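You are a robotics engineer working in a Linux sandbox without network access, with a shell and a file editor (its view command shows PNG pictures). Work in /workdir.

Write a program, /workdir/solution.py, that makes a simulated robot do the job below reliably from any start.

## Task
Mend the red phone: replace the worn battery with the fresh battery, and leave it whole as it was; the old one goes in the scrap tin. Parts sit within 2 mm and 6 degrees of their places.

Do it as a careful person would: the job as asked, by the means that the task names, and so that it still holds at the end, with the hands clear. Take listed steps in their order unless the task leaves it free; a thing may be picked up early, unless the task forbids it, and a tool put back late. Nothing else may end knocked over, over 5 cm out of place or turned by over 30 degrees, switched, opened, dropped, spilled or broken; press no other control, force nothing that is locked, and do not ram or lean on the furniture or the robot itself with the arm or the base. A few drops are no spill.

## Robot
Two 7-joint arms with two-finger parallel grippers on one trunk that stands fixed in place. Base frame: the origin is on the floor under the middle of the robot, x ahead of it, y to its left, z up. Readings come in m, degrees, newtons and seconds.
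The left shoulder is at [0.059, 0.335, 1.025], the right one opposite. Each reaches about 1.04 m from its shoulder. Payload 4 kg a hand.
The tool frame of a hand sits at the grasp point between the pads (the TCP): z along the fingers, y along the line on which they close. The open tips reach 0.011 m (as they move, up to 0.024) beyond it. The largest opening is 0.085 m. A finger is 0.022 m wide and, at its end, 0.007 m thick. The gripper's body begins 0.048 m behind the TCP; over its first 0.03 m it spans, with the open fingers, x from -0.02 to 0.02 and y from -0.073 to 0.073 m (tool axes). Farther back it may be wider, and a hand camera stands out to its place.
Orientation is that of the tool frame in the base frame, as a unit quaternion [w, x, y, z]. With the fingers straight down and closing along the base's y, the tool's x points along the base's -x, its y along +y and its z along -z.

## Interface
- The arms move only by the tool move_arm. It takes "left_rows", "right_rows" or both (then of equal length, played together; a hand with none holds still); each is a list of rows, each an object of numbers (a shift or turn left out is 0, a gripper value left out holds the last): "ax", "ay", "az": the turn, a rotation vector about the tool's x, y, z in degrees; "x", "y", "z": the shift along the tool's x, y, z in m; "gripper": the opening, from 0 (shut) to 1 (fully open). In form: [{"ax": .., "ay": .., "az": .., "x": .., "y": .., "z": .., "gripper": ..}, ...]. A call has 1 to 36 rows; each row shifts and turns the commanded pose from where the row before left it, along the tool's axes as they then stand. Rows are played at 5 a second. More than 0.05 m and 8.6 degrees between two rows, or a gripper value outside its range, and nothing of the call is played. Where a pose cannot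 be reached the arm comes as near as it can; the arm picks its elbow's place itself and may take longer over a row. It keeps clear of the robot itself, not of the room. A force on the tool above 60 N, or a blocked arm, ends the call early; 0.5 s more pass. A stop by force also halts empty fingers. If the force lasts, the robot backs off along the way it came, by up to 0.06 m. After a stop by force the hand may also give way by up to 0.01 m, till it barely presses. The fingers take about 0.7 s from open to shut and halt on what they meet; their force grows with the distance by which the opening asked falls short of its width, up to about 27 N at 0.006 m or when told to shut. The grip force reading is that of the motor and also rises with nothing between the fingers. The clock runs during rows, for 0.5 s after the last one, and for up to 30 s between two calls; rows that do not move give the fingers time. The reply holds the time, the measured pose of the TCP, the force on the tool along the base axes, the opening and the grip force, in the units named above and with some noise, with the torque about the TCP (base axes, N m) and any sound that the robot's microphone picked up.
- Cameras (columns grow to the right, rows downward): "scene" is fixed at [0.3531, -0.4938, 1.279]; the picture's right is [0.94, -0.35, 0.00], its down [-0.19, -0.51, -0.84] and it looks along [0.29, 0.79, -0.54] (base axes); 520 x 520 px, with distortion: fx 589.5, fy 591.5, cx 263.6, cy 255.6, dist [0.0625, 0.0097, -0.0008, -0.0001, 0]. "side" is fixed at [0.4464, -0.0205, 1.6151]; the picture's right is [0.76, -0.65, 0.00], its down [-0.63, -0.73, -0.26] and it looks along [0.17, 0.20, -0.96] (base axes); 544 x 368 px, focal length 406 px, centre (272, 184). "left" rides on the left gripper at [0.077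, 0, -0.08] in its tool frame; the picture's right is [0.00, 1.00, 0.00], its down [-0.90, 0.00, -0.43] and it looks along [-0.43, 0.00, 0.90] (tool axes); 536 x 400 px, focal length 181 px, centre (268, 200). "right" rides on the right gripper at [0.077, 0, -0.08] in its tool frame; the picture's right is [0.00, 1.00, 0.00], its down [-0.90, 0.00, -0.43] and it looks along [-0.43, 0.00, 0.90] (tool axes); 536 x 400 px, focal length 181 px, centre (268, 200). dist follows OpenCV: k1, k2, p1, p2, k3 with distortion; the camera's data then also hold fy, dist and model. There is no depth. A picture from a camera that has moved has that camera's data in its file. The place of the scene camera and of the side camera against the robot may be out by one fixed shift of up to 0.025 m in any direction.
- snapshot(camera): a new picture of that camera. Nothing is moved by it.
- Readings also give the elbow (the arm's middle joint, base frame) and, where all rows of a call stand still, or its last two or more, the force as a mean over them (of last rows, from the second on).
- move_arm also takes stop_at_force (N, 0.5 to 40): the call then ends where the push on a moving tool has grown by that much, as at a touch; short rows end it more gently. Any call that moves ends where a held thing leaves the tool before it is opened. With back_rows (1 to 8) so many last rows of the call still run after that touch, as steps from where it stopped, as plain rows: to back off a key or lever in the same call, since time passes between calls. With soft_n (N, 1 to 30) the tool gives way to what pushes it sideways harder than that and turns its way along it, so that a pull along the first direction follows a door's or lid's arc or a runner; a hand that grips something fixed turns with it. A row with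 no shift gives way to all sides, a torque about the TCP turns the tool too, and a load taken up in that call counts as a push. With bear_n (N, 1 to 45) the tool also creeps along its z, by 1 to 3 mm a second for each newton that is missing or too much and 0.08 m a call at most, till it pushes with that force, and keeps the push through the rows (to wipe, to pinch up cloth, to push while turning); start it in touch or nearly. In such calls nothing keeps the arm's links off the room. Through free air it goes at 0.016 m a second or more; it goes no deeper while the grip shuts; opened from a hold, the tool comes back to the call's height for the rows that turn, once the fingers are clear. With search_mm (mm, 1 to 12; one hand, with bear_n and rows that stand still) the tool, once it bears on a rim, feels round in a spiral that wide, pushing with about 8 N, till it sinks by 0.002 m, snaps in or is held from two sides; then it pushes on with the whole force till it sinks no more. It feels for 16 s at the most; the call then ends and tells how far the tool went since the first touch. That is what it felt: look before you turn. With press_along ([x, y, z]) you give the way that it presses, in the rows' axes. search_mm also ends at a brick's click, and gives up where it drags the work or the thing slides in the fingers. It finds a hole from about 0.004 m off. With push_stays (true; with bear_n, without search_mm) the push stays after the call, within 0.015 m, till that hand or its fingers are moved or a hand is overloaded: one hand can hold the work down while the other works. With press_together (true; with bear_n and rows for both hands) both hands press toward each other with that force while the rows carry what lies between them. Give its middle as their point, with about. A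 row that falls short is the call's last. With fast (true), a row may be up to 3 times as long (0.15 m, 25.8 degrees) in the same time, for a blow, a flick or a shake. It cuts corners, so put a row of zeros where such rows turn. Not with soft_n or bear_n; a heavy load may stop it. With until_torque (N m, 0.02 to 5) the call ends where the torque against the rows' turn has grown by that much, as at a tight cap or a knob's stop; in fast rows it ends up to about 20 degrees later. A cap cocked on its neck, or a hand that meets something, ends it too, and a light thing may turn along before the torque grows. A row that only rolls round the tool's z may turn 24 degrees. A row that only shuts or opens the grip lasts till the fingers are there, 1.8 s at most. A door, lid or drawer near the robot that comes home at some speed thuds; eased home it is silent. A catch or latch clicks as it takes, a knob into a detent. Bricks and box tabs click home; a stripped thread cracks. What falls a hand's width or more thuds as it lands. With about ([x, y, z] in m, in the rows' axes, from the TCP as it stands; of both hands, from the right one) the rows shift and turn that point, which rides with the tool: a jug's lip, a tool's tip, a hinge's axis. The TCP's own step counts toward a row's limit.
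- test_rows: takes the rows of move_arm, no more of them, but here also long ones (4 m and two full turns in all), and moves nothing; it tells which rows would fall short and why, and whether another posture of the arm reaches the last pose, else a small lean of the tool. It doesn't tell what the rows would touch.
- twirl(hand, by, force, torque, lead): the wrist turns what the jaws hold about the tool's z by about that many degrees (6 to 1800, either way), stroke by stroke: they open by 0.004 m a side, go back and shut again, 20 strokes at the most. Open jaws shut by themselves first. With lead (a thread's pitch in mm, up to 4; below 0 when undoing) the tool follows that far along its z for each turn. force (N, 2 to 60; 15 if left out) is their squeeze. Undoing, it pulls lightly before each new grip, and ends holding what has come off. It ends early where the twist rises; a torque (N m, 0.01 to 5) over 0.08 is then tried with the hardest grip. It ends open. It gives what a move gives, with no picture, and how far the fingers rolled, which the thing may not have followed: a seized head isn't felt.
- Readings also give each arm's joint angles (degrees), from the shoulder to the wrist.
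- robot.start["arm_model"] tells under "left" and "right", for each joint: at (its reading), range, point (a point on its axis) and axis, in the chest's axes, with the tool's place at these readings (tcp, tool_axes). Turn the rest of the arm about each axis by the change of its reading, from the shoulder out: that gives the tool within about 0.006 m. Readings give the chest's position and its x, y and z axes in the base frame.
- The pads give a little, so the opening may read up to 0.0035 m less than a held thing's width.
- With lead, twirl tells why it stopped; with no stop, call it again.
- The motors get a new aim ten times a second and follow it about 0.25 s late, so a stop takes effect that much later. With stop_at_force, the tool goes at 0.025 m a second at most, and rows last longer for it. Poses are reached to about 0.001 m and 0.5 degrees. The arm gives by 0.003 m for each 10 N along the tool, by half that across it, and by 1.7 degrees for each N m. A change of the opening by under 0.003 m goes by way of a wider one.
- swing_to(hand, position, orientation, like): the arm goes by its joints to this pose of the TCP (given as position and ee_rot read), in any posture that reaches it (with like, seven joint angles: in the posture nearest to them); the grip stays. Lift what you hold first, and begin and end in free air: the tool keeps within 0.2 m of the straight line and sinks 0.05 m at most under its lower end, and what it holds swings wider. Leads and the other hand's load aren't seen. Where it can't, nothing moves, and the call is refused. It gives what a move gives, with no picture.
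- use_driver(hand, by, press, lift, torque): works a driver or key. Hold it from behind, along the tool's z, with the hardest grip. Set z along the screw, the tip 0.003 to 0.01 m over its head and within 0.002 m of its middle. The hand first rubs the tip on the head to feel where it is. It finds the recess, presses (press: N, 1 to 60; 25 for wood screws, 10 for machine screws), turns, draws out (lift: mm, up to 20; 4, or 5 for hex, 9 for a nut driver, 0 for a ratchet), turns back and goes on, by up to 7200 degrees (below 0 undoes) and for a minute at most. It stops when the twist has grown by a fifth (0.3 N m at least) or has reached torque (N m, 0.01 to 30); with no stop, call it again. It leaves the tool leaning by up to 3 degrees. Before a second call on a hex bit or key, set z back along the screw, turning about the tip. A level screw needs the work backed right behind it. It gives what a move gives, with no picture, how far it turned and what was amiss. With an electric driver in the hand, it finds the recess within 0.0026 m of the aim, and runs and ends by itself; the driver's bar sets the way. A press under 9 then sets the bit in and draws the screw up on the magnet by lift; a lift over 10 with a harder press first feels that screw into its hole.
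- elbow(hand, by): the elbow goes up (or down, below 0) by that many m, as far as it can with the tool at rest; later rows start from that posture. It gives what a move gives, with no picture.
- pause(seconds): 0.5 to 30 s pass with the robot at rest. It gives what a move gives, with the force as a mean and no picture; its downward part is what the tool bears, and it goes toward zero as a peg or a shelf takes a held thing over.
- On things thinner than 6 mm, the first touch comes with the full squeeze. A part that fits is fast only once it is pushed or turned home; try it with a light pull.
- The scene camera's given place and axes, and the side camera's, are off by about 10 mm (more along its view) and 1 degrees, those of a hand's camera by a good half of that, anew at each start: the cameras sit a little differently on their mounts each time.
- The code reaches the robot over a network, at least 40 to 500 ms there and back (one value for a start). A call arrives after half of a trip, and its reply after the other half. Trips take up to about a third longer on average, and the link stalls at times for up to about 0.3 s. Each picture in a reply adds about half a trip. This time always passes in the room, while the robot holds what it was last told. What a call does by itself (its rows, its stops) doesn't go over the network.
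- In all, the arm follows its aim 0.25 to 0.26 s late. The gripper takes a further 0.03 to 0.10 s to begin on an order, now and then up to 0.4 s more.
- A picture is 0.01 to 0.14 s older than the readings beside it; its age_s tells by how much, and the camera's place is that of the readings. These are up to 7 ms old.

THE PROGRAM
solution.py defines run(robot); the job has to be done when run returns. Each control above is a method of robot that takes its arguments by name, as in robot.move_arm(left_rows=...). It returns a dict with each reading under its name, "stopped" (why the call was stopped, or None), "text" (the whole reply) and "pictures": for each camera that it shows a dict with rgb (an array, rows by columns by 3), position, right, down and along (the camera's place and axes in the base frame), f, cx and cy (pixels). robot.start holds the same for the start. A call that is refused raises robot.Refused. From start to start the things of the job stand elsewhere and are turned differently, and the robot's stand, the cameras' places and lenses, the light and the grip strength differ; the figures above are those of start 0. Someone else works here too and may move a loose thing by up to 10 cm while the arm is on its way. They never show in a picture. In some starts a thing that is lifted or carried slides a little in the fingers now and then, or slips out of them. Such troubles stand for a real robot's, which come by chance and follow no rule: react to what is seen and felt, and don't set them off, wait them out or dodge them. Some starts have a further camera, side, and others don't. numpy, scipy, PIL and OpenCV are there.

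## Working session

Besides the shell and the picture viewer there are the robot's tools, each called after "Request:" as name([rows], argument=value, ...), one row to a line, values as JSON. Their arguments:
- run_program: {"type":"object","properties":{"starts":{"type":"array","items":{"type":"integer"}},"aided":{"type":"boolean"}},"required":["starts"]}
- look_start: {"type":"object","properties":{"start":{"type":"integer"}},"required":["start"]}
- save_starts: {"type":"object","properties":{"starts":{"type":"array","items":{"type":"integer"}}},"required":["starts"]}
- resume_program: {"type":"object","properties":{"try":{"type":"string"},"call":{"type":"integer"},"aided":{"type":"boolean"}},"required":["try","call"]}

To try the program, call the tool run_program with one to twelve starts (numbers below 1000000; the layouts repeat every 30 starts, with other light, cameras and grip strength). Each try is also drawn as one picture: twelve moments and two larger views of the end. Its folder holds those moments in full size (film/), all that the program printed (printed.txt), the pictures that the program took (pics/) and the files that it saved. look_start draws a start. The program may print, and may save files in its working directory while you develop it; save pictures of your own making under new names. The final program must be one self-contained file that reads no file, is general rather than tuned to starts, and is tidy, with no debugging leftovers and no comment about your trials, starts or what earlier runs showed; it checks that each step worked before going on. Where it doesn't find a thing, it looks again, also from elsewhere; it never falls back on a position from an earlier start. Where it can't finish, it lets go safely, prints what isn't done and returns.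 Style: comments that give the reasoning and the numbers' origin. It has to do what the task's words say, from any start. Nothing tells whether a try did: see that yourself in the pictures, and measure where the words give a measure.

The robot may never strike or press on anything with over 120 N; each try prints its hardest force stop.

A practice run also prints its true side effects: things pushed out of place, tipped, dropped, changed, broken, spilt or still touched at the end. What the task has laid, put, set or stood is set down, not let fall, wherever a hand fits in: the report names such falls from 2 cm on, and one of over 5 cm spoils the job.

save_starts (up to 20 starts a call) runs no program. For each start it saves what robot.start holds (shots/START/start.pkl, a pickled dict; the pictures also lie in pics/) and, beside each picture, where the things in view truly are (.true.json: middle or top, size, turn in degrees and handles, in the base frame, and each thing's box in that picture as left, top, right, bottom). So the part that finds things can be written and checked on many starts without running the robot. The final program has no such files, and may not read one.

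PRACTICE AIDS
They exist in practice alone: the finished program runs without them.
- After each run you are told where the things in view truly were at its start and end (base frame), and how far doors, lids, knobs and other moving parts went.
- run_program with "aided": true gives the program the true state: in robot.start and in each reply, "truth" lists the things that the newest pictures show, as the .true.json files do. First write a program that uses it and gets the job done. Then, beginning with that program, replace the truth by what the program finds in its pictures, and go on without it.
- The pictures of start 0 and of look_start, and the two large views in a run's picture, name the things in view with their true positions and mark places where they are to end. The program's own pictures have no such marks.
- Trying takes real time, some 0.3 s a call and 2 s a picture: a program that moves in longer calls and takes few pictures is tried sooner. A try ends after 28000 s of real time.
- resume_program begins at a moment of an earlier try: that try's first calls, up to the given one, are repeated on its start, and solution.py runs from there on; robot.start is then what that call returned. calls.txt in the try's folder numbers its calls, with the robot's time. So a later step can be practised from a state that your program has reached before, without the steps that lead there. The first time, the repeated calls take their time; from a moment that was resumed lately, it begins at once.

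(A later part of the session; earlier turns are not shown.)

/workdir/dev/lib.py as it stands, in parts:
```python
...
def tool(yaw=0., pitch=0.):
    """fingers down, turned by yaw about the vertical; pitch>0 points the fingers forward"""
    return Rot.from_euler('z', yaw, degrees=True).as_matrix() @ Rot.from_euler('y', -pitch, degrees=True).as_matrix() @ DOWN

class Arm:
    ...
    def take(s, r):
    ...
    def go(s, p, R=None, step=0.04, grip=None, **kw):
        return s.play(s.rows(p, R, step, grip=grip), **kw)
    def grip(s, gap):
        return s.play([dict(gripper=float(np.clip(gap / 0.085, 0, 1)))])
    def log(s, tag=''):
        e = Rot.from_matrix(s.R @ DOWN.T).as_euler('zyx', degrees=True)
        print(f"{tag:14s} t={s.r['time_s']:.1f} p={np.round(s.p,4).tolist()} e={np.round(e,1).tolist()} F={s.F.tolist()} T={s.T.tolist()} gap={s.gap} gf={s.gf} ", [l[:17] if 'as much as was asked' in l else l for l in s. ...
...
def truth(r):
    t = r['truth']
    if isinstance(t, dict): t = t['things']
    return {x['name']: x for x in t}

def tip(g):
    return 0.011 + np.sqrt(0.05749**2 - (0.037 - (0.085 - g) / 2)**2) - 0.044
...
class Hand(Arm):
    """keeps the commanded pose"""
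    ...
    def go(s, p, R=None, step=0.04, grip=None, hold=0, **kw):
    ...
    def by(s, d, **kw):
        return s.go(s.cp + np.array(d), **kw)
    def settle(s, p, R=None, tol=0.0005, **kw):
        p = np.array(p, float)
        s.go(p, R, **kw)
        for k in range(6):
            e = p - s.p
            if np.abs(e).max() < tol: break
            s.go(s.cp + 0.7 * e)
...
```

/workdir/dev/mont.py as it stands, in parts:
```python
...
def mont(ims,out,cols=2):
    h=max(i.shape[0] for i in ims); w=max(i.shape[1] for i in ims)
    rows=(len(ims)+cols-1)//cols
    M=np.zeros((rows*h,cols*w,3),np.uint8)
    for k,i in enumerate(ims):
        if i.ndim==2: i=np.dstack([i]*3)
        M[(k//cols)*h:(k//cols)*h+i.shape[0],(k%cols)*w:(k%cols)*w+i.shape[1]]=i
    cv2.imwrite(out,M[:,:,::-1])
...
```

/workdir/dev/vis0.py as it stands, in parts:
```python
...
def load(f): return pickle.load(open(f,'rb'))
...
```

View /tmp/a.png

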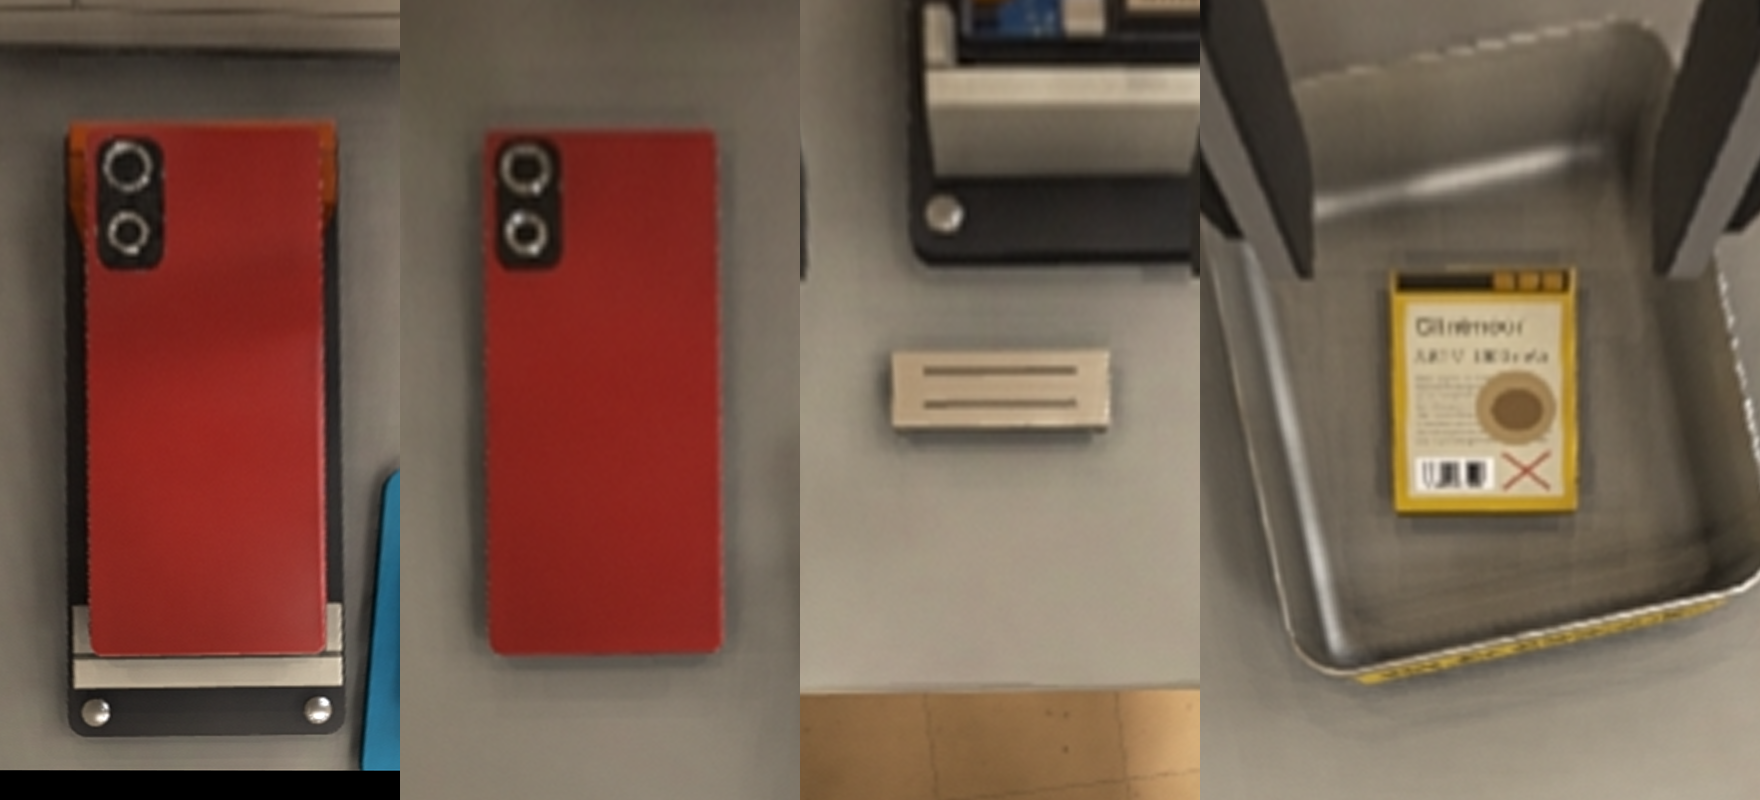

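```bash
cd /workdir; cat > dev/e7.py <<'E'
import builtins
LOG = open('log.txt', 'w')
def print(*a): builtins.print(*a, file=LOG, flush=True)
SHOTS = []
class Lost(Exception): pass
P = {'red back shell': (0.058, 0.0075), 'battery strap': (0.053, 0.0055), 'worn battery': (0.045, 0.0045), 'fresh battery': (0.045, 0.0045)}
def lean(p, yaw):
    for pitch in range(0, 30):
        w = np.array(p) - tool(yaw, pitch)[:, 2] * 0.3095
        if np.linalg.norm(w - [0.059, 0.335, 1.025]) < 0.72: return pitch
class H(Hand):
    held = None
    def play(s, rows, **kw):
        r = super().play(rows, **kw)
        ex = [l for l in r['text'].split('\n') if not l.startswith(('left_','right_','time_s','chest','left joints','right joints')) and 'as much as was asked' not in l]
        if ex: print('   #', r['time_s'], ex, s.p.tolist(), s.gap)
        s.heard += ' '.join(ex)
        if s.held and s.gap < P[s.held][0] - 0.004:
            s.held = None; s.cp, s.cR = s.p.copy(), s.R.copy(); raise Lost()
        return r
    heard = ''
    def look(s, tag):
        r = s.robot.snapshot(camera='left'); s.take(r)
        pic = r['pictures']['left']; pic.update(tag=tag, tcp=s.p.copy(), R=s.R.copy(), gap=s.gap, truth=truth(r), held=s.held, t=r['time_s'])
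        SHOTS.append(pic)
        if s.held and s.held in pic['truth']:
            t = pic['truth'][s.held]
            print('   inhand', tag, np.round((np.array(t['centre']) - s.p) * 1000, 1).tolist(), t['yaw'], t['tilt'], s.gap)
        return pic['truth']
def grasp(L, name, known):
    w, h = P[name]
    t = known[name]
    for k in range(3):
        xy = t['centre'][:2]; yaw = (t['yaw'] + 180) % 180 - 90; top = t['centre'][2] + h / 2
        L.go([*L.cp[:2], max(L.cp[2], 0.82)], grip=0.085)
        p = [*xy, max(top + 0.055, 0.815)]
        L.go(p, tool(yaw, lean(p, yaw)), hold=1)
        known.update(L.look('hover ' + name)); t2 = known[name]
        moved = np.hypot(*(np.array(t2['centre']) - t['centre'])[:2]) > 0.004
        if moved: print('MOVED', name, t['centre'], t2['centre'], t['yaw'], t2['yaw'])
        t = t2
        if not moved: break
    print('grasp', name, t['centre'], t['yaw'], t['tilt'], t['foot_top_z'])
    bottom = t['centre'][2] - h / 2
    if name != 'fresh battery' and abs(bottom - 0.7638) < 0.001: bottom = 0.7638
    pitch = lean([*xy, bottom + 0.03], yaw); R = tool(yaw, pitch)
    g = np.array([*xy, bottom + 0.0009 + 0.011 * np.sin(np.radians(pitch))]) - R[:, 2] * tip(w)
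    L.settle(g + [0, 0, 0.012], R, grip=w + 0.008)
    L.look('near ' + name)
    L.go([*L.cp[:2], g[2]], step=0.002, stop_at_force=4)
    L.grip(0); L.log('grip pitch %d' % pitch)
    if abs(L.gap - w) > 0.002: raise Lost()
    L.held = name; L.look('gripped ' + name)
    p0 = L.p.copy()
    L.by([0, 0, 0.01], step=0.002); L.go([*L.cp[:2], 0.812], step=0.02); L.look('lifted ' + name)
    return p0 - [*xy, bottom], pitch
def lay(L, name, xy, z, off):
    L.go([xy[0] + off[0], xy[1] + off[1], L.cp[2]], step=0.03, hold=1); T = L.look('over ' + name)
    if name == 'worn battery' and np.hypot(*(np.array(T['tin']['top'][:2]) - xy)) > 0.004:
        print('MOVED tin', xy, T['tin']); return lay(L, name, T['tin']['top'][:2], z, off)
    L.go([*L.cp[:2], z + off[2] + 0.008], step=0.02); L.by([0, 0, -0.02], step=0.002, stop_at_force=3); L.look('down ' + name)
    L.held = None; L.grip(P[name][0] + 0.008); L.go([*L.cp[:2], 0.82])
    return L.look('laid ' + name)
def insert(L, name, xy, off, pitch):
    g = np.array([*xy, 0.7638]) + off
    L.go([*g[:2], L.cp[2]], tool(0, pitch), step=0.03)
    for k in range(4):
        L.settle(g + [0, 0, 0.009], tol=0.0004); T = L.look('align ' + name)
        e = np.array([*xy, 0]) - T[name]['centre']; e[2] = 0
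        if k or np.abs(e).max() > 0.0015:
            g = g + e; L.settle(g + [0, 0, 0.009], tol=0.0004)
        L.heard = ''
        L.by([0, 0, -0.016], step=0.0015, stop_at_force=3); L.log('touch')
        for j in range(3):
            if 'snap' in L.heard: break
            L.by([0, 0, -0.002], step=0.001, hold=2); L.log('press')
        L.look('in ' + name)
        if 'snap' in L.heard: break
    else: print('FAILED', name)
    L.held = None; L.grip(P[name][0] + 0.008); L.go([*L.cp[:2], 0.82])
    return L.look('inserted ' + name)
def job(robot):
    known = truth(robot.start)
    L = H(robot, 'left'); Rr = Hand(robot, 'right')
    Rr.go([0.40, -0.33, 1.05])
    ph = np.array(known['red phone body']['centre']); top = 0.7715
    known.update(L.look('start'))
    for d in ([-0.12, 0.15], [-0.10, -0.03]):
        L.go([ph[0] + d[0], ph[1] + d[1], 0.93], tool(), hold=2); known.update(L.look('survey'))
    for d, yaw in (([-0.02, 0, 0.10], 0), ([0.0, 0.0, 0.045], -20), ([-0.01, 0.01, 0.06], 35), ([0, 0, 0.05], 80), ([0.02, -0.01, 0.04], 50), ([0, 0, 0.04], 5)):
        p = np.array([ph[0], ph[1], top]) + d
        L.go(p, tool(yaw, lean(p, yaw)), hold=2); known.update(L.look('cal'))
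    L.go([ph[0], ph[1], top + 0.032], tool(), grip=0.02); L.grip(0.02)
    L.by([0, 0, -0.02], step=0.001, stop_at_force=2); print('shell top', L.p[2] - tip(L.gap), L.F)
    bay = ph[:2] - [0.007, 0]
    tin = known['tin']['top']
    for name, dest in (('red back shell', [ph[0] - 0.03, tin[1] + 0.14]), ('battery strap', [ph[0] - 0.14, ph[1] + 0.01]), ('worn battery', 'tin'), ('fresh battery', bay), ('battery strap', 'bay'), ('red back shell', 'ph')):
        for k in range(3):
            try:
                if name not in known: known.update(L.look('extra'))
                off, pitch = grasp(L, name, known)
                if isinstance(dest, list): known.update(lay(L, name, dest, 0.74, off))
                elif isinstance(dest, str) and dest == 'tin': known.update(lay(L, name, known['tin']['top'][:2], 0.744, off))
                else: known.update(insert(L, name, ph[:2] if name == 'red back shell' else bay, off, pitch))
                break
            except Lost:
                L.log('LOST ' + name); L.go([*L.cp[:2], 0.84], grip=0.085, hold=3); known.update(L.look('lost ' + name)); print('   now', known.get(name))
    L.go([ph[0] - 0.1, ph[1] + 0.1, 0.93], tool())
def run(robot):
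    try: job(robot)
    finally:
        for p in SHOTS: p['rgb'] = cv2.imencode('.png', p['rgb'])[1]
        pickle.dump(SHOTS, open('shots.pkl', 'wb'))
E
cat dev/lib.py dev/e7.py > solution.py
```

```text
(no output)
```

Request:
run_program(starts=[0,1,4,11,12,17], aided=true)

```text
start 0: the program crashed; ended at 3 s after 2 calls; force stops 0; side effects: none; picture: runs/009_start0/film.png
truly, at the start (base frame, m): red phone body middle [0.678, 0.05, 0.765], turned -90.0 degrees; fresh battery middle [0.614, -0.041, 0.754], turned -96.0 degrees; red back shell middle [0.678, 0.05, 0.768], turned -90.0 degrees; tin top [0.594, 0.21, 0.744], turned -79.0 degrees; scrap tin middle [0.594, 0.21, 0.755], turned -79.0 degrees; door lever middle [0.339, 0.522, 1.021], turned to -0.0 degrees (shut 0.0, open 40.0); new screen middle [0.585, -0.164, 0.753], turned -90.0 degrees; battery mat middle [0.614, -0.041, 0.746], turned -96.0 degrees; blue phone middle [0.585, -0.256, 0.756], turned -90.0 degrees; press parts mat middle [0.662, -0.21, 0.746], turned -90.0 degrees; pressure plate middle [0.739, -0.164, 0.756], turned -90.0 degrees; red phone leaflet middle [0.866, 0.135, 0.885], turned -92.0 degrees; yellow rubber pad middle [0.739, -0.256, 0.754], turned -90.0 degrees
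truly, at the end (base frame, m): red phone body middle [0.678, 0.05, 0.765], turned -90.0 degrees; fresh battery middle [0.614, -0.041, 0.754], turned -96.0 degrees; red back shell middle [0.678, 0.05, 0.768], turned -90.0 degrees; tin top [0.594, 0.21, 0.744], turned -79.0 degrees; scrap tin middle [0.594, 0.21, 0.755], turned -79.0 degrees; door lever middle [0.339, 0.522, 1.021], turned to -0.0 degrees (shut 0.0, open 40.0); blue phone middle [0.585, -0.256, 0.756], turned -90.0 degrees; new screen middle [0.585, -0.164, 0.753], turned -90.0 degrees; press parts mat middle [0.662, -0.21, 0.746], turned -90.0 degrees; battery mat middle [0.614, -0.041, 0.746], turned -96.0 degrees; red phone leaflet middle [0.866, 0.135, 0.885], turned -92.0 degrees
truly, parts that move: door lever turns from 0 (shut) to 40 (open) degrees: -0 at the start, -0 to -0 on the way, -0 at the end
Traceback (most recent call last):
  File "solution.py", line 209, in run
    try: job(robot)
         ~~~^^^^^^^
  File "solution.py", line 186, in job
    known.update(L.look('start'))
                 ~~~~~~^^^^^^^^^
  File "solution.py", line 122, in look
    r = s.robot.snapshot(camera='left'); s.take(r)
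                                         ~~~~~~^^^
  File "solution.py", line 18, in take
    s.p = np.array(r[h + '_position'])
                   ~^^^^^^^^^^^^^^^^^
KeyError: 'left_position'

start 1: the program crashed; ended at 3 s after 2 calls; force stops 0; side effects: none; picture: runs/009_start1/film.png
truly, at the start (base frame, m): red phone body middle [0.678, 0.15, 0.765], turned -90.0 degrees; fresh battery middle [0.724, 0.05, 0.754], turned -88.0 degrees; red back shell middle [0.678, 0.15, 0.768], turned -90.0 degrees; tin top [0.61, 0.263, 0.744], turned -77.0 degrees; blue phone middle [0.585, -0.156, 0.756], turned -90.0 degrees; new screen middle [0.585, -0.064, 0.753], turned -90.0 degrees; scrap tin middle [0.61, 0.263, 0.755], turned -77.0 degrees; door lever middle [0.339, 0.622, 1.021], turned to -0.0 degrees (shut 0.0, open 40.0); press parts mat middle [0.662, -0.11, 0.746], turned -90.0 degrees; yellow rubber pad middle [0.739, -0.156, 0.754], turned -90.0 degrees; pressure plate middle [0.739, -0.064, 0.756], turned -90.0 degrees; red phone leaflet middle [0.878, 0.317, 0.885], turned -91.0 degrees; battery mat middle [0.724, 0.05, 0.746], turned -88.0 degrees; screen press leaflet middle [0.882, -0.295, 0.885], turned -90.0 degrees
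truly, at the end (base frame, m): red phone body middle [0.678, 0.15, 0.765], turned -90.0 degrees; fresh battery middle [0.724, 0.05, 0.754], turned -88.0 degrees; red back shell middle [0.678, 0.15, 0.768], turned -90.0 degrees; tin top [0.61, 0.263, 0.744], turned -77.0 degrees; scrap tin middle [0.61, 0.263, 0.755], turned -77.0 degrees; door lever middle [0.339, 0.622, 1.021], turned to -0.0 degrees (shut 0.0, open 40.0); red phone leaflet middle [0.878, 0.317, 0.885], turned -91.0 degrees; blue phone middle [0.585, -0.156, 0.756], turned -90.0 degrees; washer mat middle [0.673, -0.473, 0.746], turned -90.0 degrees; new screen middle [0.585, -0.064, 0.753], turned -90.0 degrees
truly, parts that move: door lever turns from 0 (shut) to 40 (open) degrees: -0 at the start, -0 to -0 on the way, -0 at the end
Traceback (most recent call last):
  File "solution.py", line 209, in run
    try: job(robot)
         ~~~^^^^^^^
  File "solution.py", line 186, in job
    known.update(L.look('start'))
                 ~~~~~~^^^^^^^^^
  File "solution.py", line 122, in look
    r = s.robot.snapshot(camera='left'); s.take(r)
                                         ~~~~~~^^^
  File "solution.py", line 18, in take
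    s.p = np.array(r[h + '_position'])
                   ~^^^^^^^^^^^^^^^^^
KeyError: 'left_position'

start 4: the program crashed; ended at 3 s after 2 calls; force stops 0; side effects: none; picture: runs/009_start4/film.png
truly, at the start (base frame, m): red phone body middle [0.728, 0.15, 0.765], turned -90.0 degrees; fresh battery middle [0.722, 0.051, 0.754], turned -98.0 degrees; red back shell middle [0.728, 0.15, 0.768], turned -90.0 degrees; tin top [0.739, 0.32, 0.744], turned -117.0 degrees; new screen middle [0.635, -0.064, 0.753], turned -90.0 degrees; blue phone middle [0.635, -0.156, 0.756], turned -90.0 degrees; door lever middle [0.389, 0.622, 1.021], turned to -0.0 degrees (shut 0.0, open 40.0); press parts mat middle [0.712, -0.11, 0.746], turned -90.0 degrees; battery mat middle [0.722, 0.051, 0.746], turned -98.0 degrees; scrap tin middle [0.739, 0.32, 0.755], turned -117.0 degrees; pressure plate middle [0.789, -0.064, 0.756], turned -90.0 degrees; yellow rubber pad middle [0.789, -0.156, 0.754], turned -90.0 degrees
truly, at the end (base frame, m): red phone body middle [0.728, 0.15, 0.765], turned -90.0 degrees; fresh battery middle [0.722, 0.051, 0.754], turned -98.0 degrees; red back shell middle [0.728, 0.15, 0.768], turned -90.0 degrees; tin top [0.739, 0.32, 0.744], turned -117.0 degrees; door lever middle [0.389, 0.622, 1.021], turned to -0.0 degrees (shut 0.0, open 40.0); scrap tin middle [0.739, 0.32, 0.755], turned -117.0 degrees; blue phone middle [0.635, -0.156, 0.756], turned -90.0 degrees
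truly, parts that move: door lever turns from 0 (shut) to 40 (open) degrees: -0 at the start, -0 to -0 on the way, -0 at the end
Traceback (most recent call last):
  File "solution.py", line 209, in run
    try: job(robot)
         ~~~^^^^^^^
  File "solution.py", line 186, in job
    known.update(L.look('start'))
                 ~~~~~~^^^^^^^^^
  File "solution.py", line 122, in look
    r = s.robot.snapshot(camera='left'); s.take(r)
                                         ~~~~~~^^^
  File "solution.py", line 18, in take
    s.p = np.array(r[h + '_position'])
                   ~^^^^^^^^^^^^^^^^^
KeyError: 'left_position'

start 11: the program crashed; ended at 2 s after 2 calls; force stops 0; side effects: none; picture: runs/009_start11/film.png
truly, at the start (base frame, m): red phone body middle [0.678, 0.05, 0.765], turned -90.0 degrees; fresh battery middle [0.657, -0.061, 0.754], turned -93.0 degrees; red back shell middle [0.678, 0.05, 0.768], turned -90.0 degrees; tin top [0.648, 0.165, 0.744], turned -97.0 degrees; new screen middle [0.585, -0.164, 0.753], turned -90.0 degrees; blue phone middle [0.585, -0.256, 0.756], turned -90.0 degrees; battery mat middle [0.657, -0.061, 0.746], turned -93.0 degrees; press parts mat middle [0.662, -0.21, 0.746], turned -90.0 degrees; door lever middle [0.339, 0.522, 1.021], turned to -0.0 degrees (shut 0.0, open 40.0); pressure plate middle [0.739, -0.164, 0.756], turned -90.0 degrees; yellow rubber pad middle [0.739, -0.256, 0.754], turned -90.0 degrees; scrap tin middle [0.648, 0.165, 0.755], turned -97.0 degrees; red phone leaflet middle [0.848, 0.139, 0.885], turned -90.0 degrees
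truly, at the end (base frame, m): red phone body middle [0.678, 0.05, 0.765], turned -90.0 degrees; fresh battery middle [0.657, -0.061, 0.754], turned -93.0 degrees; red back shell middle [0.678, 0.05, 0.768], turned -90.0 degrees; tin top [0.648, 0.165, 0.744], turned -97.0 degrees; door lever middle [0.339, 0.522, 1.021], turned to -0.0 degrees (shut 0.0, open 40.0); blue phone middle [0.585, -0.256, 0.756], turned -90.0 degrees; new screen middle [0.585, -0.164, 0.753], turned -90.0 degrees; scrap tin middle [0.648, 0.165, 0.755], turned -97.0 degrees; press parts mat middle [0.662, -0.21, 0.746], turned -90.0 degrees
truly, parts that move: door lever turns from 0 (shut) to 40 (open) degrees: -0 at the start, -0 to -0 on the way, -0 at the end
Traceback (most recent call last):
  File "solution.py", line 209, in run
    try: job(robot)
         ~~~^^^^^^^
  File "solution.py", line 186, in job
    known.update(L.look('start'))
                 ~~~~~~^^^^^^^^^
  File "solution.py", line 122, in look
    r = s.robot.snapshot(camera='left'); s.take(r)
                                         ~~~~~~^^^
  File "solution.py", line 18, in take
    s.p = np.array(r[h + '_position'])
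                   ~^^^^^^^^^^^^^^^^^
KeyError: 'left_position'

start 12: the program crashed; ended at 3 s after 2 calls; force stops 0; side effects: none; picture: runs/009_start12/film.png
truly, at the start (base frame, m): red phone body middle [0.678, 0.1, 0.765], turned -90.0 degrees; fresh battery middle [0.736, 0.003, 0.754], turned -88.0 degrees; red back shell middle [0.678, 0.1, 0.768], turned -90.0 degrees; tin top [0.662, 0.274, 0.744], turned -93.0 degrees; new screen middle [0.585, -0.114, 0.753], turned -90.0 degrees; blue phone middle [0.585, -0.206, 0.756], turned -90.0 degrees; press parts mat middle [0.662, -0.16, 0.746], turned -90.0 degrees; door lever middle [0.339, 0.572, 1.021], turned to -0.0 degrees (shut 0.0, open 40.0); pressure plate middle [0.739, -0.114, 0.756], turned -90.0 degrees; yellow rubber pad middle [0.739, -0.206, 0.754], turned -90.0 degrees; battery mat middle [0.736, 0.003, 0.746], turned -88.0 degrees; scrap tin middle [0.662, 0.274, 0.755], turned -93.0 degrees; red phone leaflet middle [0.855, 0.291, 0.885], turned -89.0 degrees; screen press leaflet middle [0.882, -0.345, 0.885], turned -90.0 degrees
truly, at the end (base frame, m): red phone body middle [0.678, 0.1, 0.765], turned -90.0 degrees; fresh battery middle [0.736, 0.003, 0.754], turned -88.0 degrees; red back shell middle [0.678, 0.1, 0.768], turned -90.0 degrees; tin top [0.662, 0.274, 0.744], turned -93.0 degrees; door lever middle [0.339, 0.572, 1.021], turned to -0.0 degrees (shut 0.0, open 40.0); blue phone middle [0.585, -0.206, 0.756], turned -90.0 degrees; scrap tin middle [0.662, 0.274, 0.755], turned -93.0 degrees; new screen middle [0.585, -0.114, 0.753], turned -90.0 degrees; press parts mat middle [0.662, -0.16, 0.746], turned -90.0 degrees; red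 phone leaflet middle [0.855, 0.291, 0.885], turned -89.0 degrees
truly, parts that move: door lever turns from 0 (shut) to 40 (open) degrees: -0 at the start, -0 to -0 on the way, -0 at the end
Traceback (most recent call last):
  File "solution.py", line 209, in run
    try: job(robot)
         ~~~^^^^^^^
  File "solution.py", line 186, in job
    known.update(L.look('start'))
                 ~~~~~~^^^^^^^^^
  File "solution.py", line 122, in look
    r = s.robot.snapshot(camera='left'); s.take(r)
                                         ~~~~~~^^^
  File "solution.py", line 18, in take
    s.p = np.array(r[h + '_position'])
                   ~^^^^^^^^^^^^^^^^^
KeyError: 'left_position'

start 17: the program crashed; ended at 3 s after 2 calls; force stops 0; side effects: none; picture: runs/009_start17/film.png
truly, at the start (base frame, m): red phone body middle [0.728, 0.2, 0.765], turned -90.0 degrees; fresh battery middle [0.749, 0.113, 0.754], turned -93.0 degrees; red back shell middle [0.728, 0.2, 0.768], turned -90.0 degrees; tin top [0.684, 0.306, 0.744], turned -91.0 degrees; door lever middle [0.389, 0.672, 1.021], turned to -0.0 degrees (shut 0.0, open 40.0); scrap tin middle [0.684, 0.306, 0.755], turned -91.0 degrees; blue phone middle [0.635, -0.106, 0.756], turned -90.0 degrees; new screen middle [0.635, -0.014, 0.753], turned -90.0 degrees; press parts mat middle [0.712, -0.06, 0.746], turned -90.0 degrees; red phone leaflet middle [0.912, 0.299, 0.885], turned -93.0 degrees
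truly, at the end (base frame, m): red phone body middle [0.728, 0.2, 0.765], turned -90.0 degrees; fresh battery middle [0.749, 0.113, 0.754], turned -93.0 degrees; red back shell middle [0.728, 0.2, 0.768], turned -90.0 degrees; tin top [0.684, 0.306, 0.744], turned -91.0 degrees; door lever middle [0.389, 0.672, 1.021], turned to -0.0 degrees (shut 0.0, open 40.0); scrap tin middle [0.684, 0.306, 0.755], turned -91.0 degrees; blue phone middle [0.635, -0.106, 0.756], turned -90.0 degrees; red phone leaflet middle [0.912, 0.299, 0.885], turned -93.0 degrees
truly, parts that move: door lever turns from 0 (shut) to 40 (open) degrees: -0 at the start, -0 to -0 on the way, -0 at the end
Traceback (most recent call last):
  File "solution.py", line 209, in run
    try: job(robot)
         ~~~^^^^^^^
  File "solution.py", line 186, in job
    known.update(L.look('start'))
                 ~~~~~~^^^^^^^^^
  File "solution.py", line 122, in look
    r = s.robot.snapshot(camera='left'); s.take(r)
                                         ~~~~~~^^^
  File "solution.py", line 18, in take
    s.p = np.array(r[h + '_position'])
                   ~^^^^^^^^^^^^^^^^^
KeyError: 'left_position'
```

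```bash
cd /workdir; df -h . | tail -1; for R in $(ls -d runs/* | tail -6); do echo == $R; grep -e MOVED -e LOST -e FAILED -e "shell top" -e "   now" -e "#" $R/log.txt | grep -v -e "\['heard: pop'\]" -e "\['heard: snap'\]" | cut -c1-260; done
```

```text
/dev/vda        252G  1.6G   80G   2% /
== runs/009_start0
== runs/009_start1
== runs/009_start11
== runs/009_start12
== runs/009_start17
== runs/009_start4
```

```bash
cd /workdir; sed -i "s/r = s.robot.snapshot(camera='left'); s.take(r)/r = s.robot.snapshot(camera='left')/; s/held=s.held, t=r\['time_s'\])/held=s.held, t=s.r['time_s'], text=r['text'])/" dev/e7.py; cat dev/lib.py dev/e7.py > solution.py
```

```text
(no output)
```

Request:
run_program(starts=[12], aided=true)

```text
start 12: the program crashed; ended at 52 s after 44 calls; force stops 0; side effects: panel door leaf is still touched; picture: runs/010_start12/film.png
truly, at the start (base frame, m): red phone body middle [0.678, 0.1, 0.765], turned -90.0 degrees; fresh battery middle [0.736, 0.003, 0.754], turned -88.0 degrees; red back shell middle [0.678, 0.1, 0.768], turned -90.0 degrees; tin top [0.662, 0.274, 0.744], turned -93.0 degrees; new screen middle [0.585, -0.114, 0.753], turned -90.0 degrees; blue phone middle [0.585, -0.206, 0.756], turned -90.0 degrees; press parts mat middle [0.662, -0.16, 0.746], turned -90.0 degrees; door lever middle [0.339, 0.572, 1.021], turned to -0.0 degrees (shut 0.0, open 40.0); pressure plate middle [0.739, -0.114, 0.756], turned -90.0 degrees; yellow rubber pad middle [0.739, -0.206, 0.754], turned -90.0 degrees; battery mat middle [0.736, 0.003, 0.746], turned -88.0 degrees; scrap tin middle [0.662, 0.274, 0.755], turned -93.0 degrees; red phone leaflet middle [0.855, 0.291, 0.885], turned -89.0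 degrees; screen press leaflet middle [0.882, -0.345, 0.885], turned -90.0 degrees
truly, at the end (base frame, m): red phone body middle [0.678, 0.1, 0.765], turned -90.0 degrees; fresh battery middle [0.736, 0.003, 0.754], turned -88.0 degrees; battery strap middle [0.671, 0.1, 0.767], turned -90.0 degrees; red back shell middle [0.658, 0.402, 0.744], turned -91.0 degrees; worn battery middle [0.671, 0.1, 0.766], turned -90.0 degrees; tin top [0.662, 0.274, 0.744], turned -93.0 degrees; scrap tin middle [0.662, 0.274, 0.755], turned -93.0 degrees; red phone leaflet middle [0.855, 0.291, 0.885], turned -89.0 degrees; blue phone middle [0.585, -0.206, 0.756], turned -90.0 degrees; battery mat middle [0.736, 0.003, 0.746], turned -88.0 degrees; new screen middle [0.585, -0.114, 0.753], turned -90.0 degrees; door lever middle [0.339, 0.572, 1.021], turned to -0.0 degrees (shut 0.0, open 40.0); press parts mat middle [0.662, -0.16, 0.746], turned -90.0 degrees
truly, parts that move: door lever turns from 0 (shut) to 40 (open) degrees: -0 at the start, -0 to -0 on the way, -0 at the end
Traceback (most recent call last):
  File "solution.py", line 209, in run
    try: job(robot)
         ~~~^^^^^^^
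  File "solution.py", line 200, in job
    off, pitch = grasp(L, name, known)
                 ~~~~~^^^^^^^^^^^^^^^^
  File "solution.py", line 131, in grasp
    t = known[name]
        ~~~~~^^^^^^
KeyError: 'battery strap'
```

```bash
cd /workdir; for R in $(ls -d runs/* | tail -1); do echo == $R; cat $R/log.txt | sed 's/ \+/ /g; s/gf=[0-9.]*//; s/ T=.*gap/ gap/' | cut -c1-200; done
```

```text
== runs/010_start12
shell top 0.770778624405899 [ 0.6 -0.4 0.4]
grasp red back shell [0.678, 0.1, 0.768] -90.0 0 [0.764, 0.771]
grip pitch 0 t=37.6 p=[0.6772, 0.0999, 0.7844] e=[0.2, 0.1, 0.2] F=[-1.6, 2.5, 1.2] gap=0.058  []
 inhand gripped red back shell [0.8, 0.1, -16.4] -90.0 0 0.058
 # 39.8 ['heard: pop'] [0.677, 0.0989, 0.7944] 0.058
 inhand lifted red back shell [0.5, 0.0, -17.0] -90.0 0 0.058
 # 44.4 ['the left upper arm leant on something, up to 43 N', 'hardest press of base, trunk or arm so far: 41 N'] [0.6501, 0.4067, 0.8116] 0.058
 inhand over red back shell [0.9, -0.7, -16.6] -91.0 0 0.058
 # 46.0 ['the left upper arm leant on something, up to 62 N', 'hardest press of base, trunk or arm so far: 61 N'] [0.6508, 0.4062, 0.7783] 0.058
 # 48.6 ['the left upper arm leant on something, up to 66 N', 'hardest press of base, trunk or arm so far: 65 N', 'stops so far: 1', 'stopped in row 10 (left hand): the arm was blocked (upper arm on s
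 inhand down red back shell [0.9, 1.1, -17.7] -92.0 2 0.058
 # 50.1 ['the left upper arm leant on something, up to 24 N', 'hardest press of base, trunk or arm so far: 65 N', 'stops so far: 1'] [0.655, 0.4026, 0.77] 0.0664
 # 51.3 ['the left upper arm leant on something, up to 40 N', 'hardest press of base, trunk or arm so far: 65 N', 'stops so far: 2', 'stopped in row 2 (left hand): the arm was blocked; the commanded p
```

```bash
cd /workdir; ls runs/010_start12/film; python3 -c "
import cv2; i=cv2.imread('runs/010_start12/film.png'); print(i.shape); cv2.imwrite('/tmp/a.png',cv2.resize(i,None,fx=0.75,fy=0.75,interpolation=cv2.INTER_AREA))
import pickle
for s in range(30):
    d=pickle.load(open(f'shots/{s}/start.pkl','rb')); print(s,d['left_elbow'],d['left_joint angles'],d['right_joint angles']) if s%3==0 else 0
"
```

```text
00_0s.png
01_7s.png
02_14s.png
03_14s.png
04_22s.png
05_28s.png
06_34s.png
07_40s.png
08_46s.png
09_46s.png
10_51s.png
11_52s.png
(1000, 1280, 3)
0 [0.1938, 0.3573, 1.4237] [-8.8, 19.5, -25.6, 89.8, 8.7, 72.7, 161.8] [11.1, 23.4, -29.9, 81.2, 11.7, 78.4, 138.7]
3 [0.271, 0.2862, 1.3904] [14.0, 30.2, 41.4, 76.8, -19.7, 80.2, -153.1] [40.8, 17.9, -4.3, 81.2, 1.3, 81.0, 134.9]
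6 [0.2208, 0.237, 1.4011] [32.5, 25.2, 60.6, 82.4, -21.9, 85.0, -152.4] [1.4, 34.3, -39.4, 73.6, 21.2, 79.3, 140.4]
9 [0.1558, 0.201, 1.4104] [57.5, 21.8, 77.4, 87.7, -21.2, 87.4, -160.1] [37.4, 16.3, -6.7, 84.4, 1.9, 79.4, 135.9]
12 [0.1931, 0.4163, 1.4168] [-30.9, 22.7, -56.7, 84.4, 19.0, 83.0, 154.0] [9.0, 32.5, -27.3, 71.4, 14.5, 79.4, 144.8]
15 [0.2458, 0.2034, 1.3814] [37.0, 31.2, 66.3, 82.0, -28.5, 84.9, -151.4] [0.0, 32.4, -39.6, 71.9, 20.0, 82.5, 142.4]
18 [0.2421, 0.451, 1.3827] [-31.6, 31.9, -49.3, 84.4, 24.5, 74.9, 160.1] [-1.9, 31.9, -40.3, 74.4, 20.2, 80.7, 142.8]
21 [0.2699, 0.4438, 1.3707] [-26.9, 35.4, -50.7, 81.3, 27.5, 76.1, 154.9] [-1.4, 20.3, -39.3, 86.3, 12.9, 78.0, 141.2]
24 [0.2115, 0.4581, 1.398] [-37.6, 28.9, -61.2, 85.4, 25.4, 80.6, 155.3] [-1.9, 31.1, -38.2, 76.4, 19.0, 78.9, 144.1]
27 [0.2011, 0.4885, 1.383] [-45.5, 31.7, -78.5, 92.9, 31.4, 81.4, 143.7] [2.5, 33.1, -35.2, 76.0, 19.0, 76.7, 142.4]
```

View /tmp/a.png

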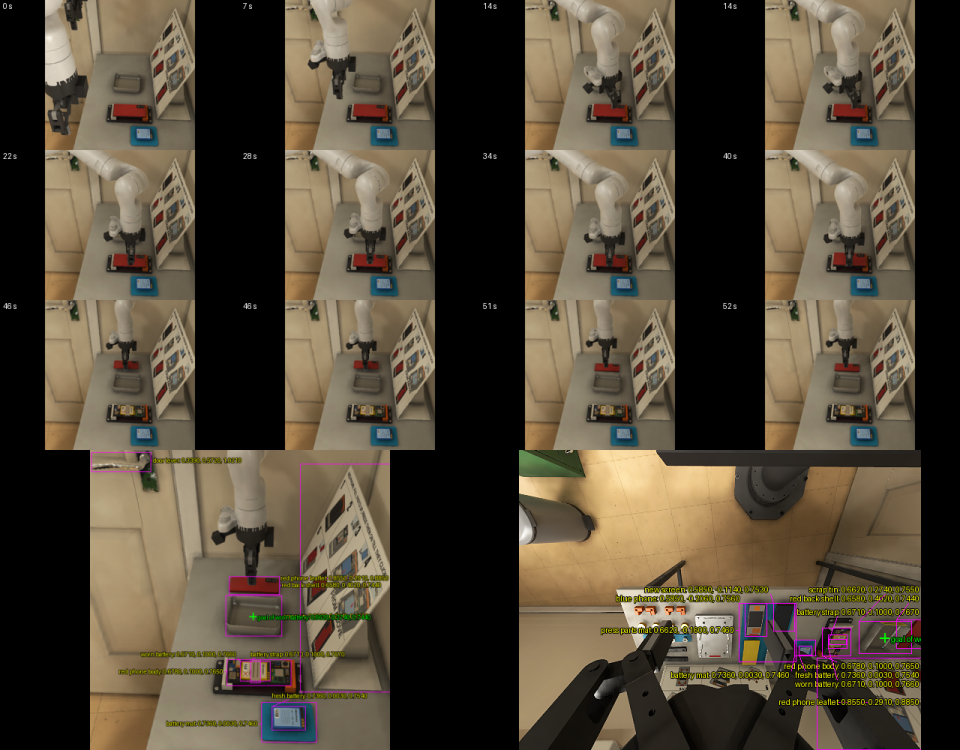

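```bash
cd /workdir; python3 - <<'E'
import pickle,numpy as np
from scipy.spatial.transform import Rotation as Rot
out=[]
for s in range(30):
    d=pickle.load(open(f'shots/{s}/start.pkl','rb'))
    for h in ('left','right'):
        p=d['pictures'][h]; w,x,y,z=d[h+'_ee_rot']; R=Rot.from_quat([x,y,z,w]).as_matrix()
        out.append(np.r_[R.T@(p['position']-np.array(d[h+'_position'])), R.T@p['along'], R.T@p['right']])
out=np.array(out); np.set_printoptions(precision=5,suppress=True)
print(out[::2].mean(0),out[::2].std(0),out[1::2].mean(0),sep='\n'); print(np.degrees(np.arctan2(-out[:,3].mean(),out[:,5].mean())))
E
cat > dev/p_base.py <<'E'
import cv2
import numpy as np
from scipy.optimize import least_squares
from scipy.spatial.transform import Rotation

MM = 0.001


# ---------------------------------------------------------------------------------------------
# Frames: 4 x 4 matrices in the base frame. A part's frame lies in the middle of its top face,
# with z up and x toward the end that belongs at the phone's top.
# ---------------------------------------------------------------------------------------------

def frame(position=(0, 0, 0), turn=(0, 0, 0)):
    """The frame at a position, turned by a rotation vector in degrees."""
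    result = np.eye(4)
    result[:3, :3] = Rotation.from_rotvec(turn, degrees=True).as_matrix()
    result[:3, 3] = position
    return result


def level(position, yaw):
    return frame(position, (0, 0, yaw))


def shifted(pose, by):
    return frame(by) @ pose


def carry_points(pose, points):
    return np.asarray(points) @ pose[:3, :3].T + pose[:3, 3]


def turn_of(pose):
    return Rotation.from_matrix(pose[:3, :3]).as_rotvec(degrees=True)


def yaw_of(pose):
    return np.degrees(np.arctan2(-pose[0, 1], pose[1, 1]))


def tilt_of(pose):
    return np.degrees(np.arccos(min(1.0, abs(pose[2, 2]))))


def wrapped(angle, period=360):
    return (angle + period / 2) % period - period / 2


inverse = np.linalg.inv
E
cat > dev/data.py <<'E'
import pickle,cv2,numpy as np
def shots(run):
    S=pickle.load(open(f'/workdir/runs/{run}/shots.pkl','rb'))
    for p in S: p['rgb']=cv2.imdecode(p['rgb'],cv2.IMREAD_COLOR)
    return S
E
python3 - <<'E'
import sys; sys.path.insert(0,'dev')
from data import *; from mont import mont
S=shots('010_start12'); print([p['tag'] for p in S]); print(S[1]['text'])
mont([np.ascontiguousarray(p['rgb'][::-1,::-1]) for p in S[1:10]],'/tmp/a.png',3)
E
```

```text
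[ 0.07707 -0.00002 -0.07949 -0.43003  0.00004  0.90281  0.00016  1.
  0.00003]
[0.00078 0.0006  0.00114 0.00119 0.00104 0.00059 0.00111 0.      0.00112]
[ 0.07688 -0.00005 -0.07948 -0.43035  0.00006  0.90267  0.00003  1.
 -0.00004]
25.47960673962599
['start', 'survey', 'survey', 'cal', 'cal', 'cal', 'cal', 'cal', 'cal', 'hover red back shell', 'near red back shell', 'gripped red back shell', 'lifted red back shell', 'over red back shell', 'down red back shell', 'laid red back shell', 'extra']
taken
```

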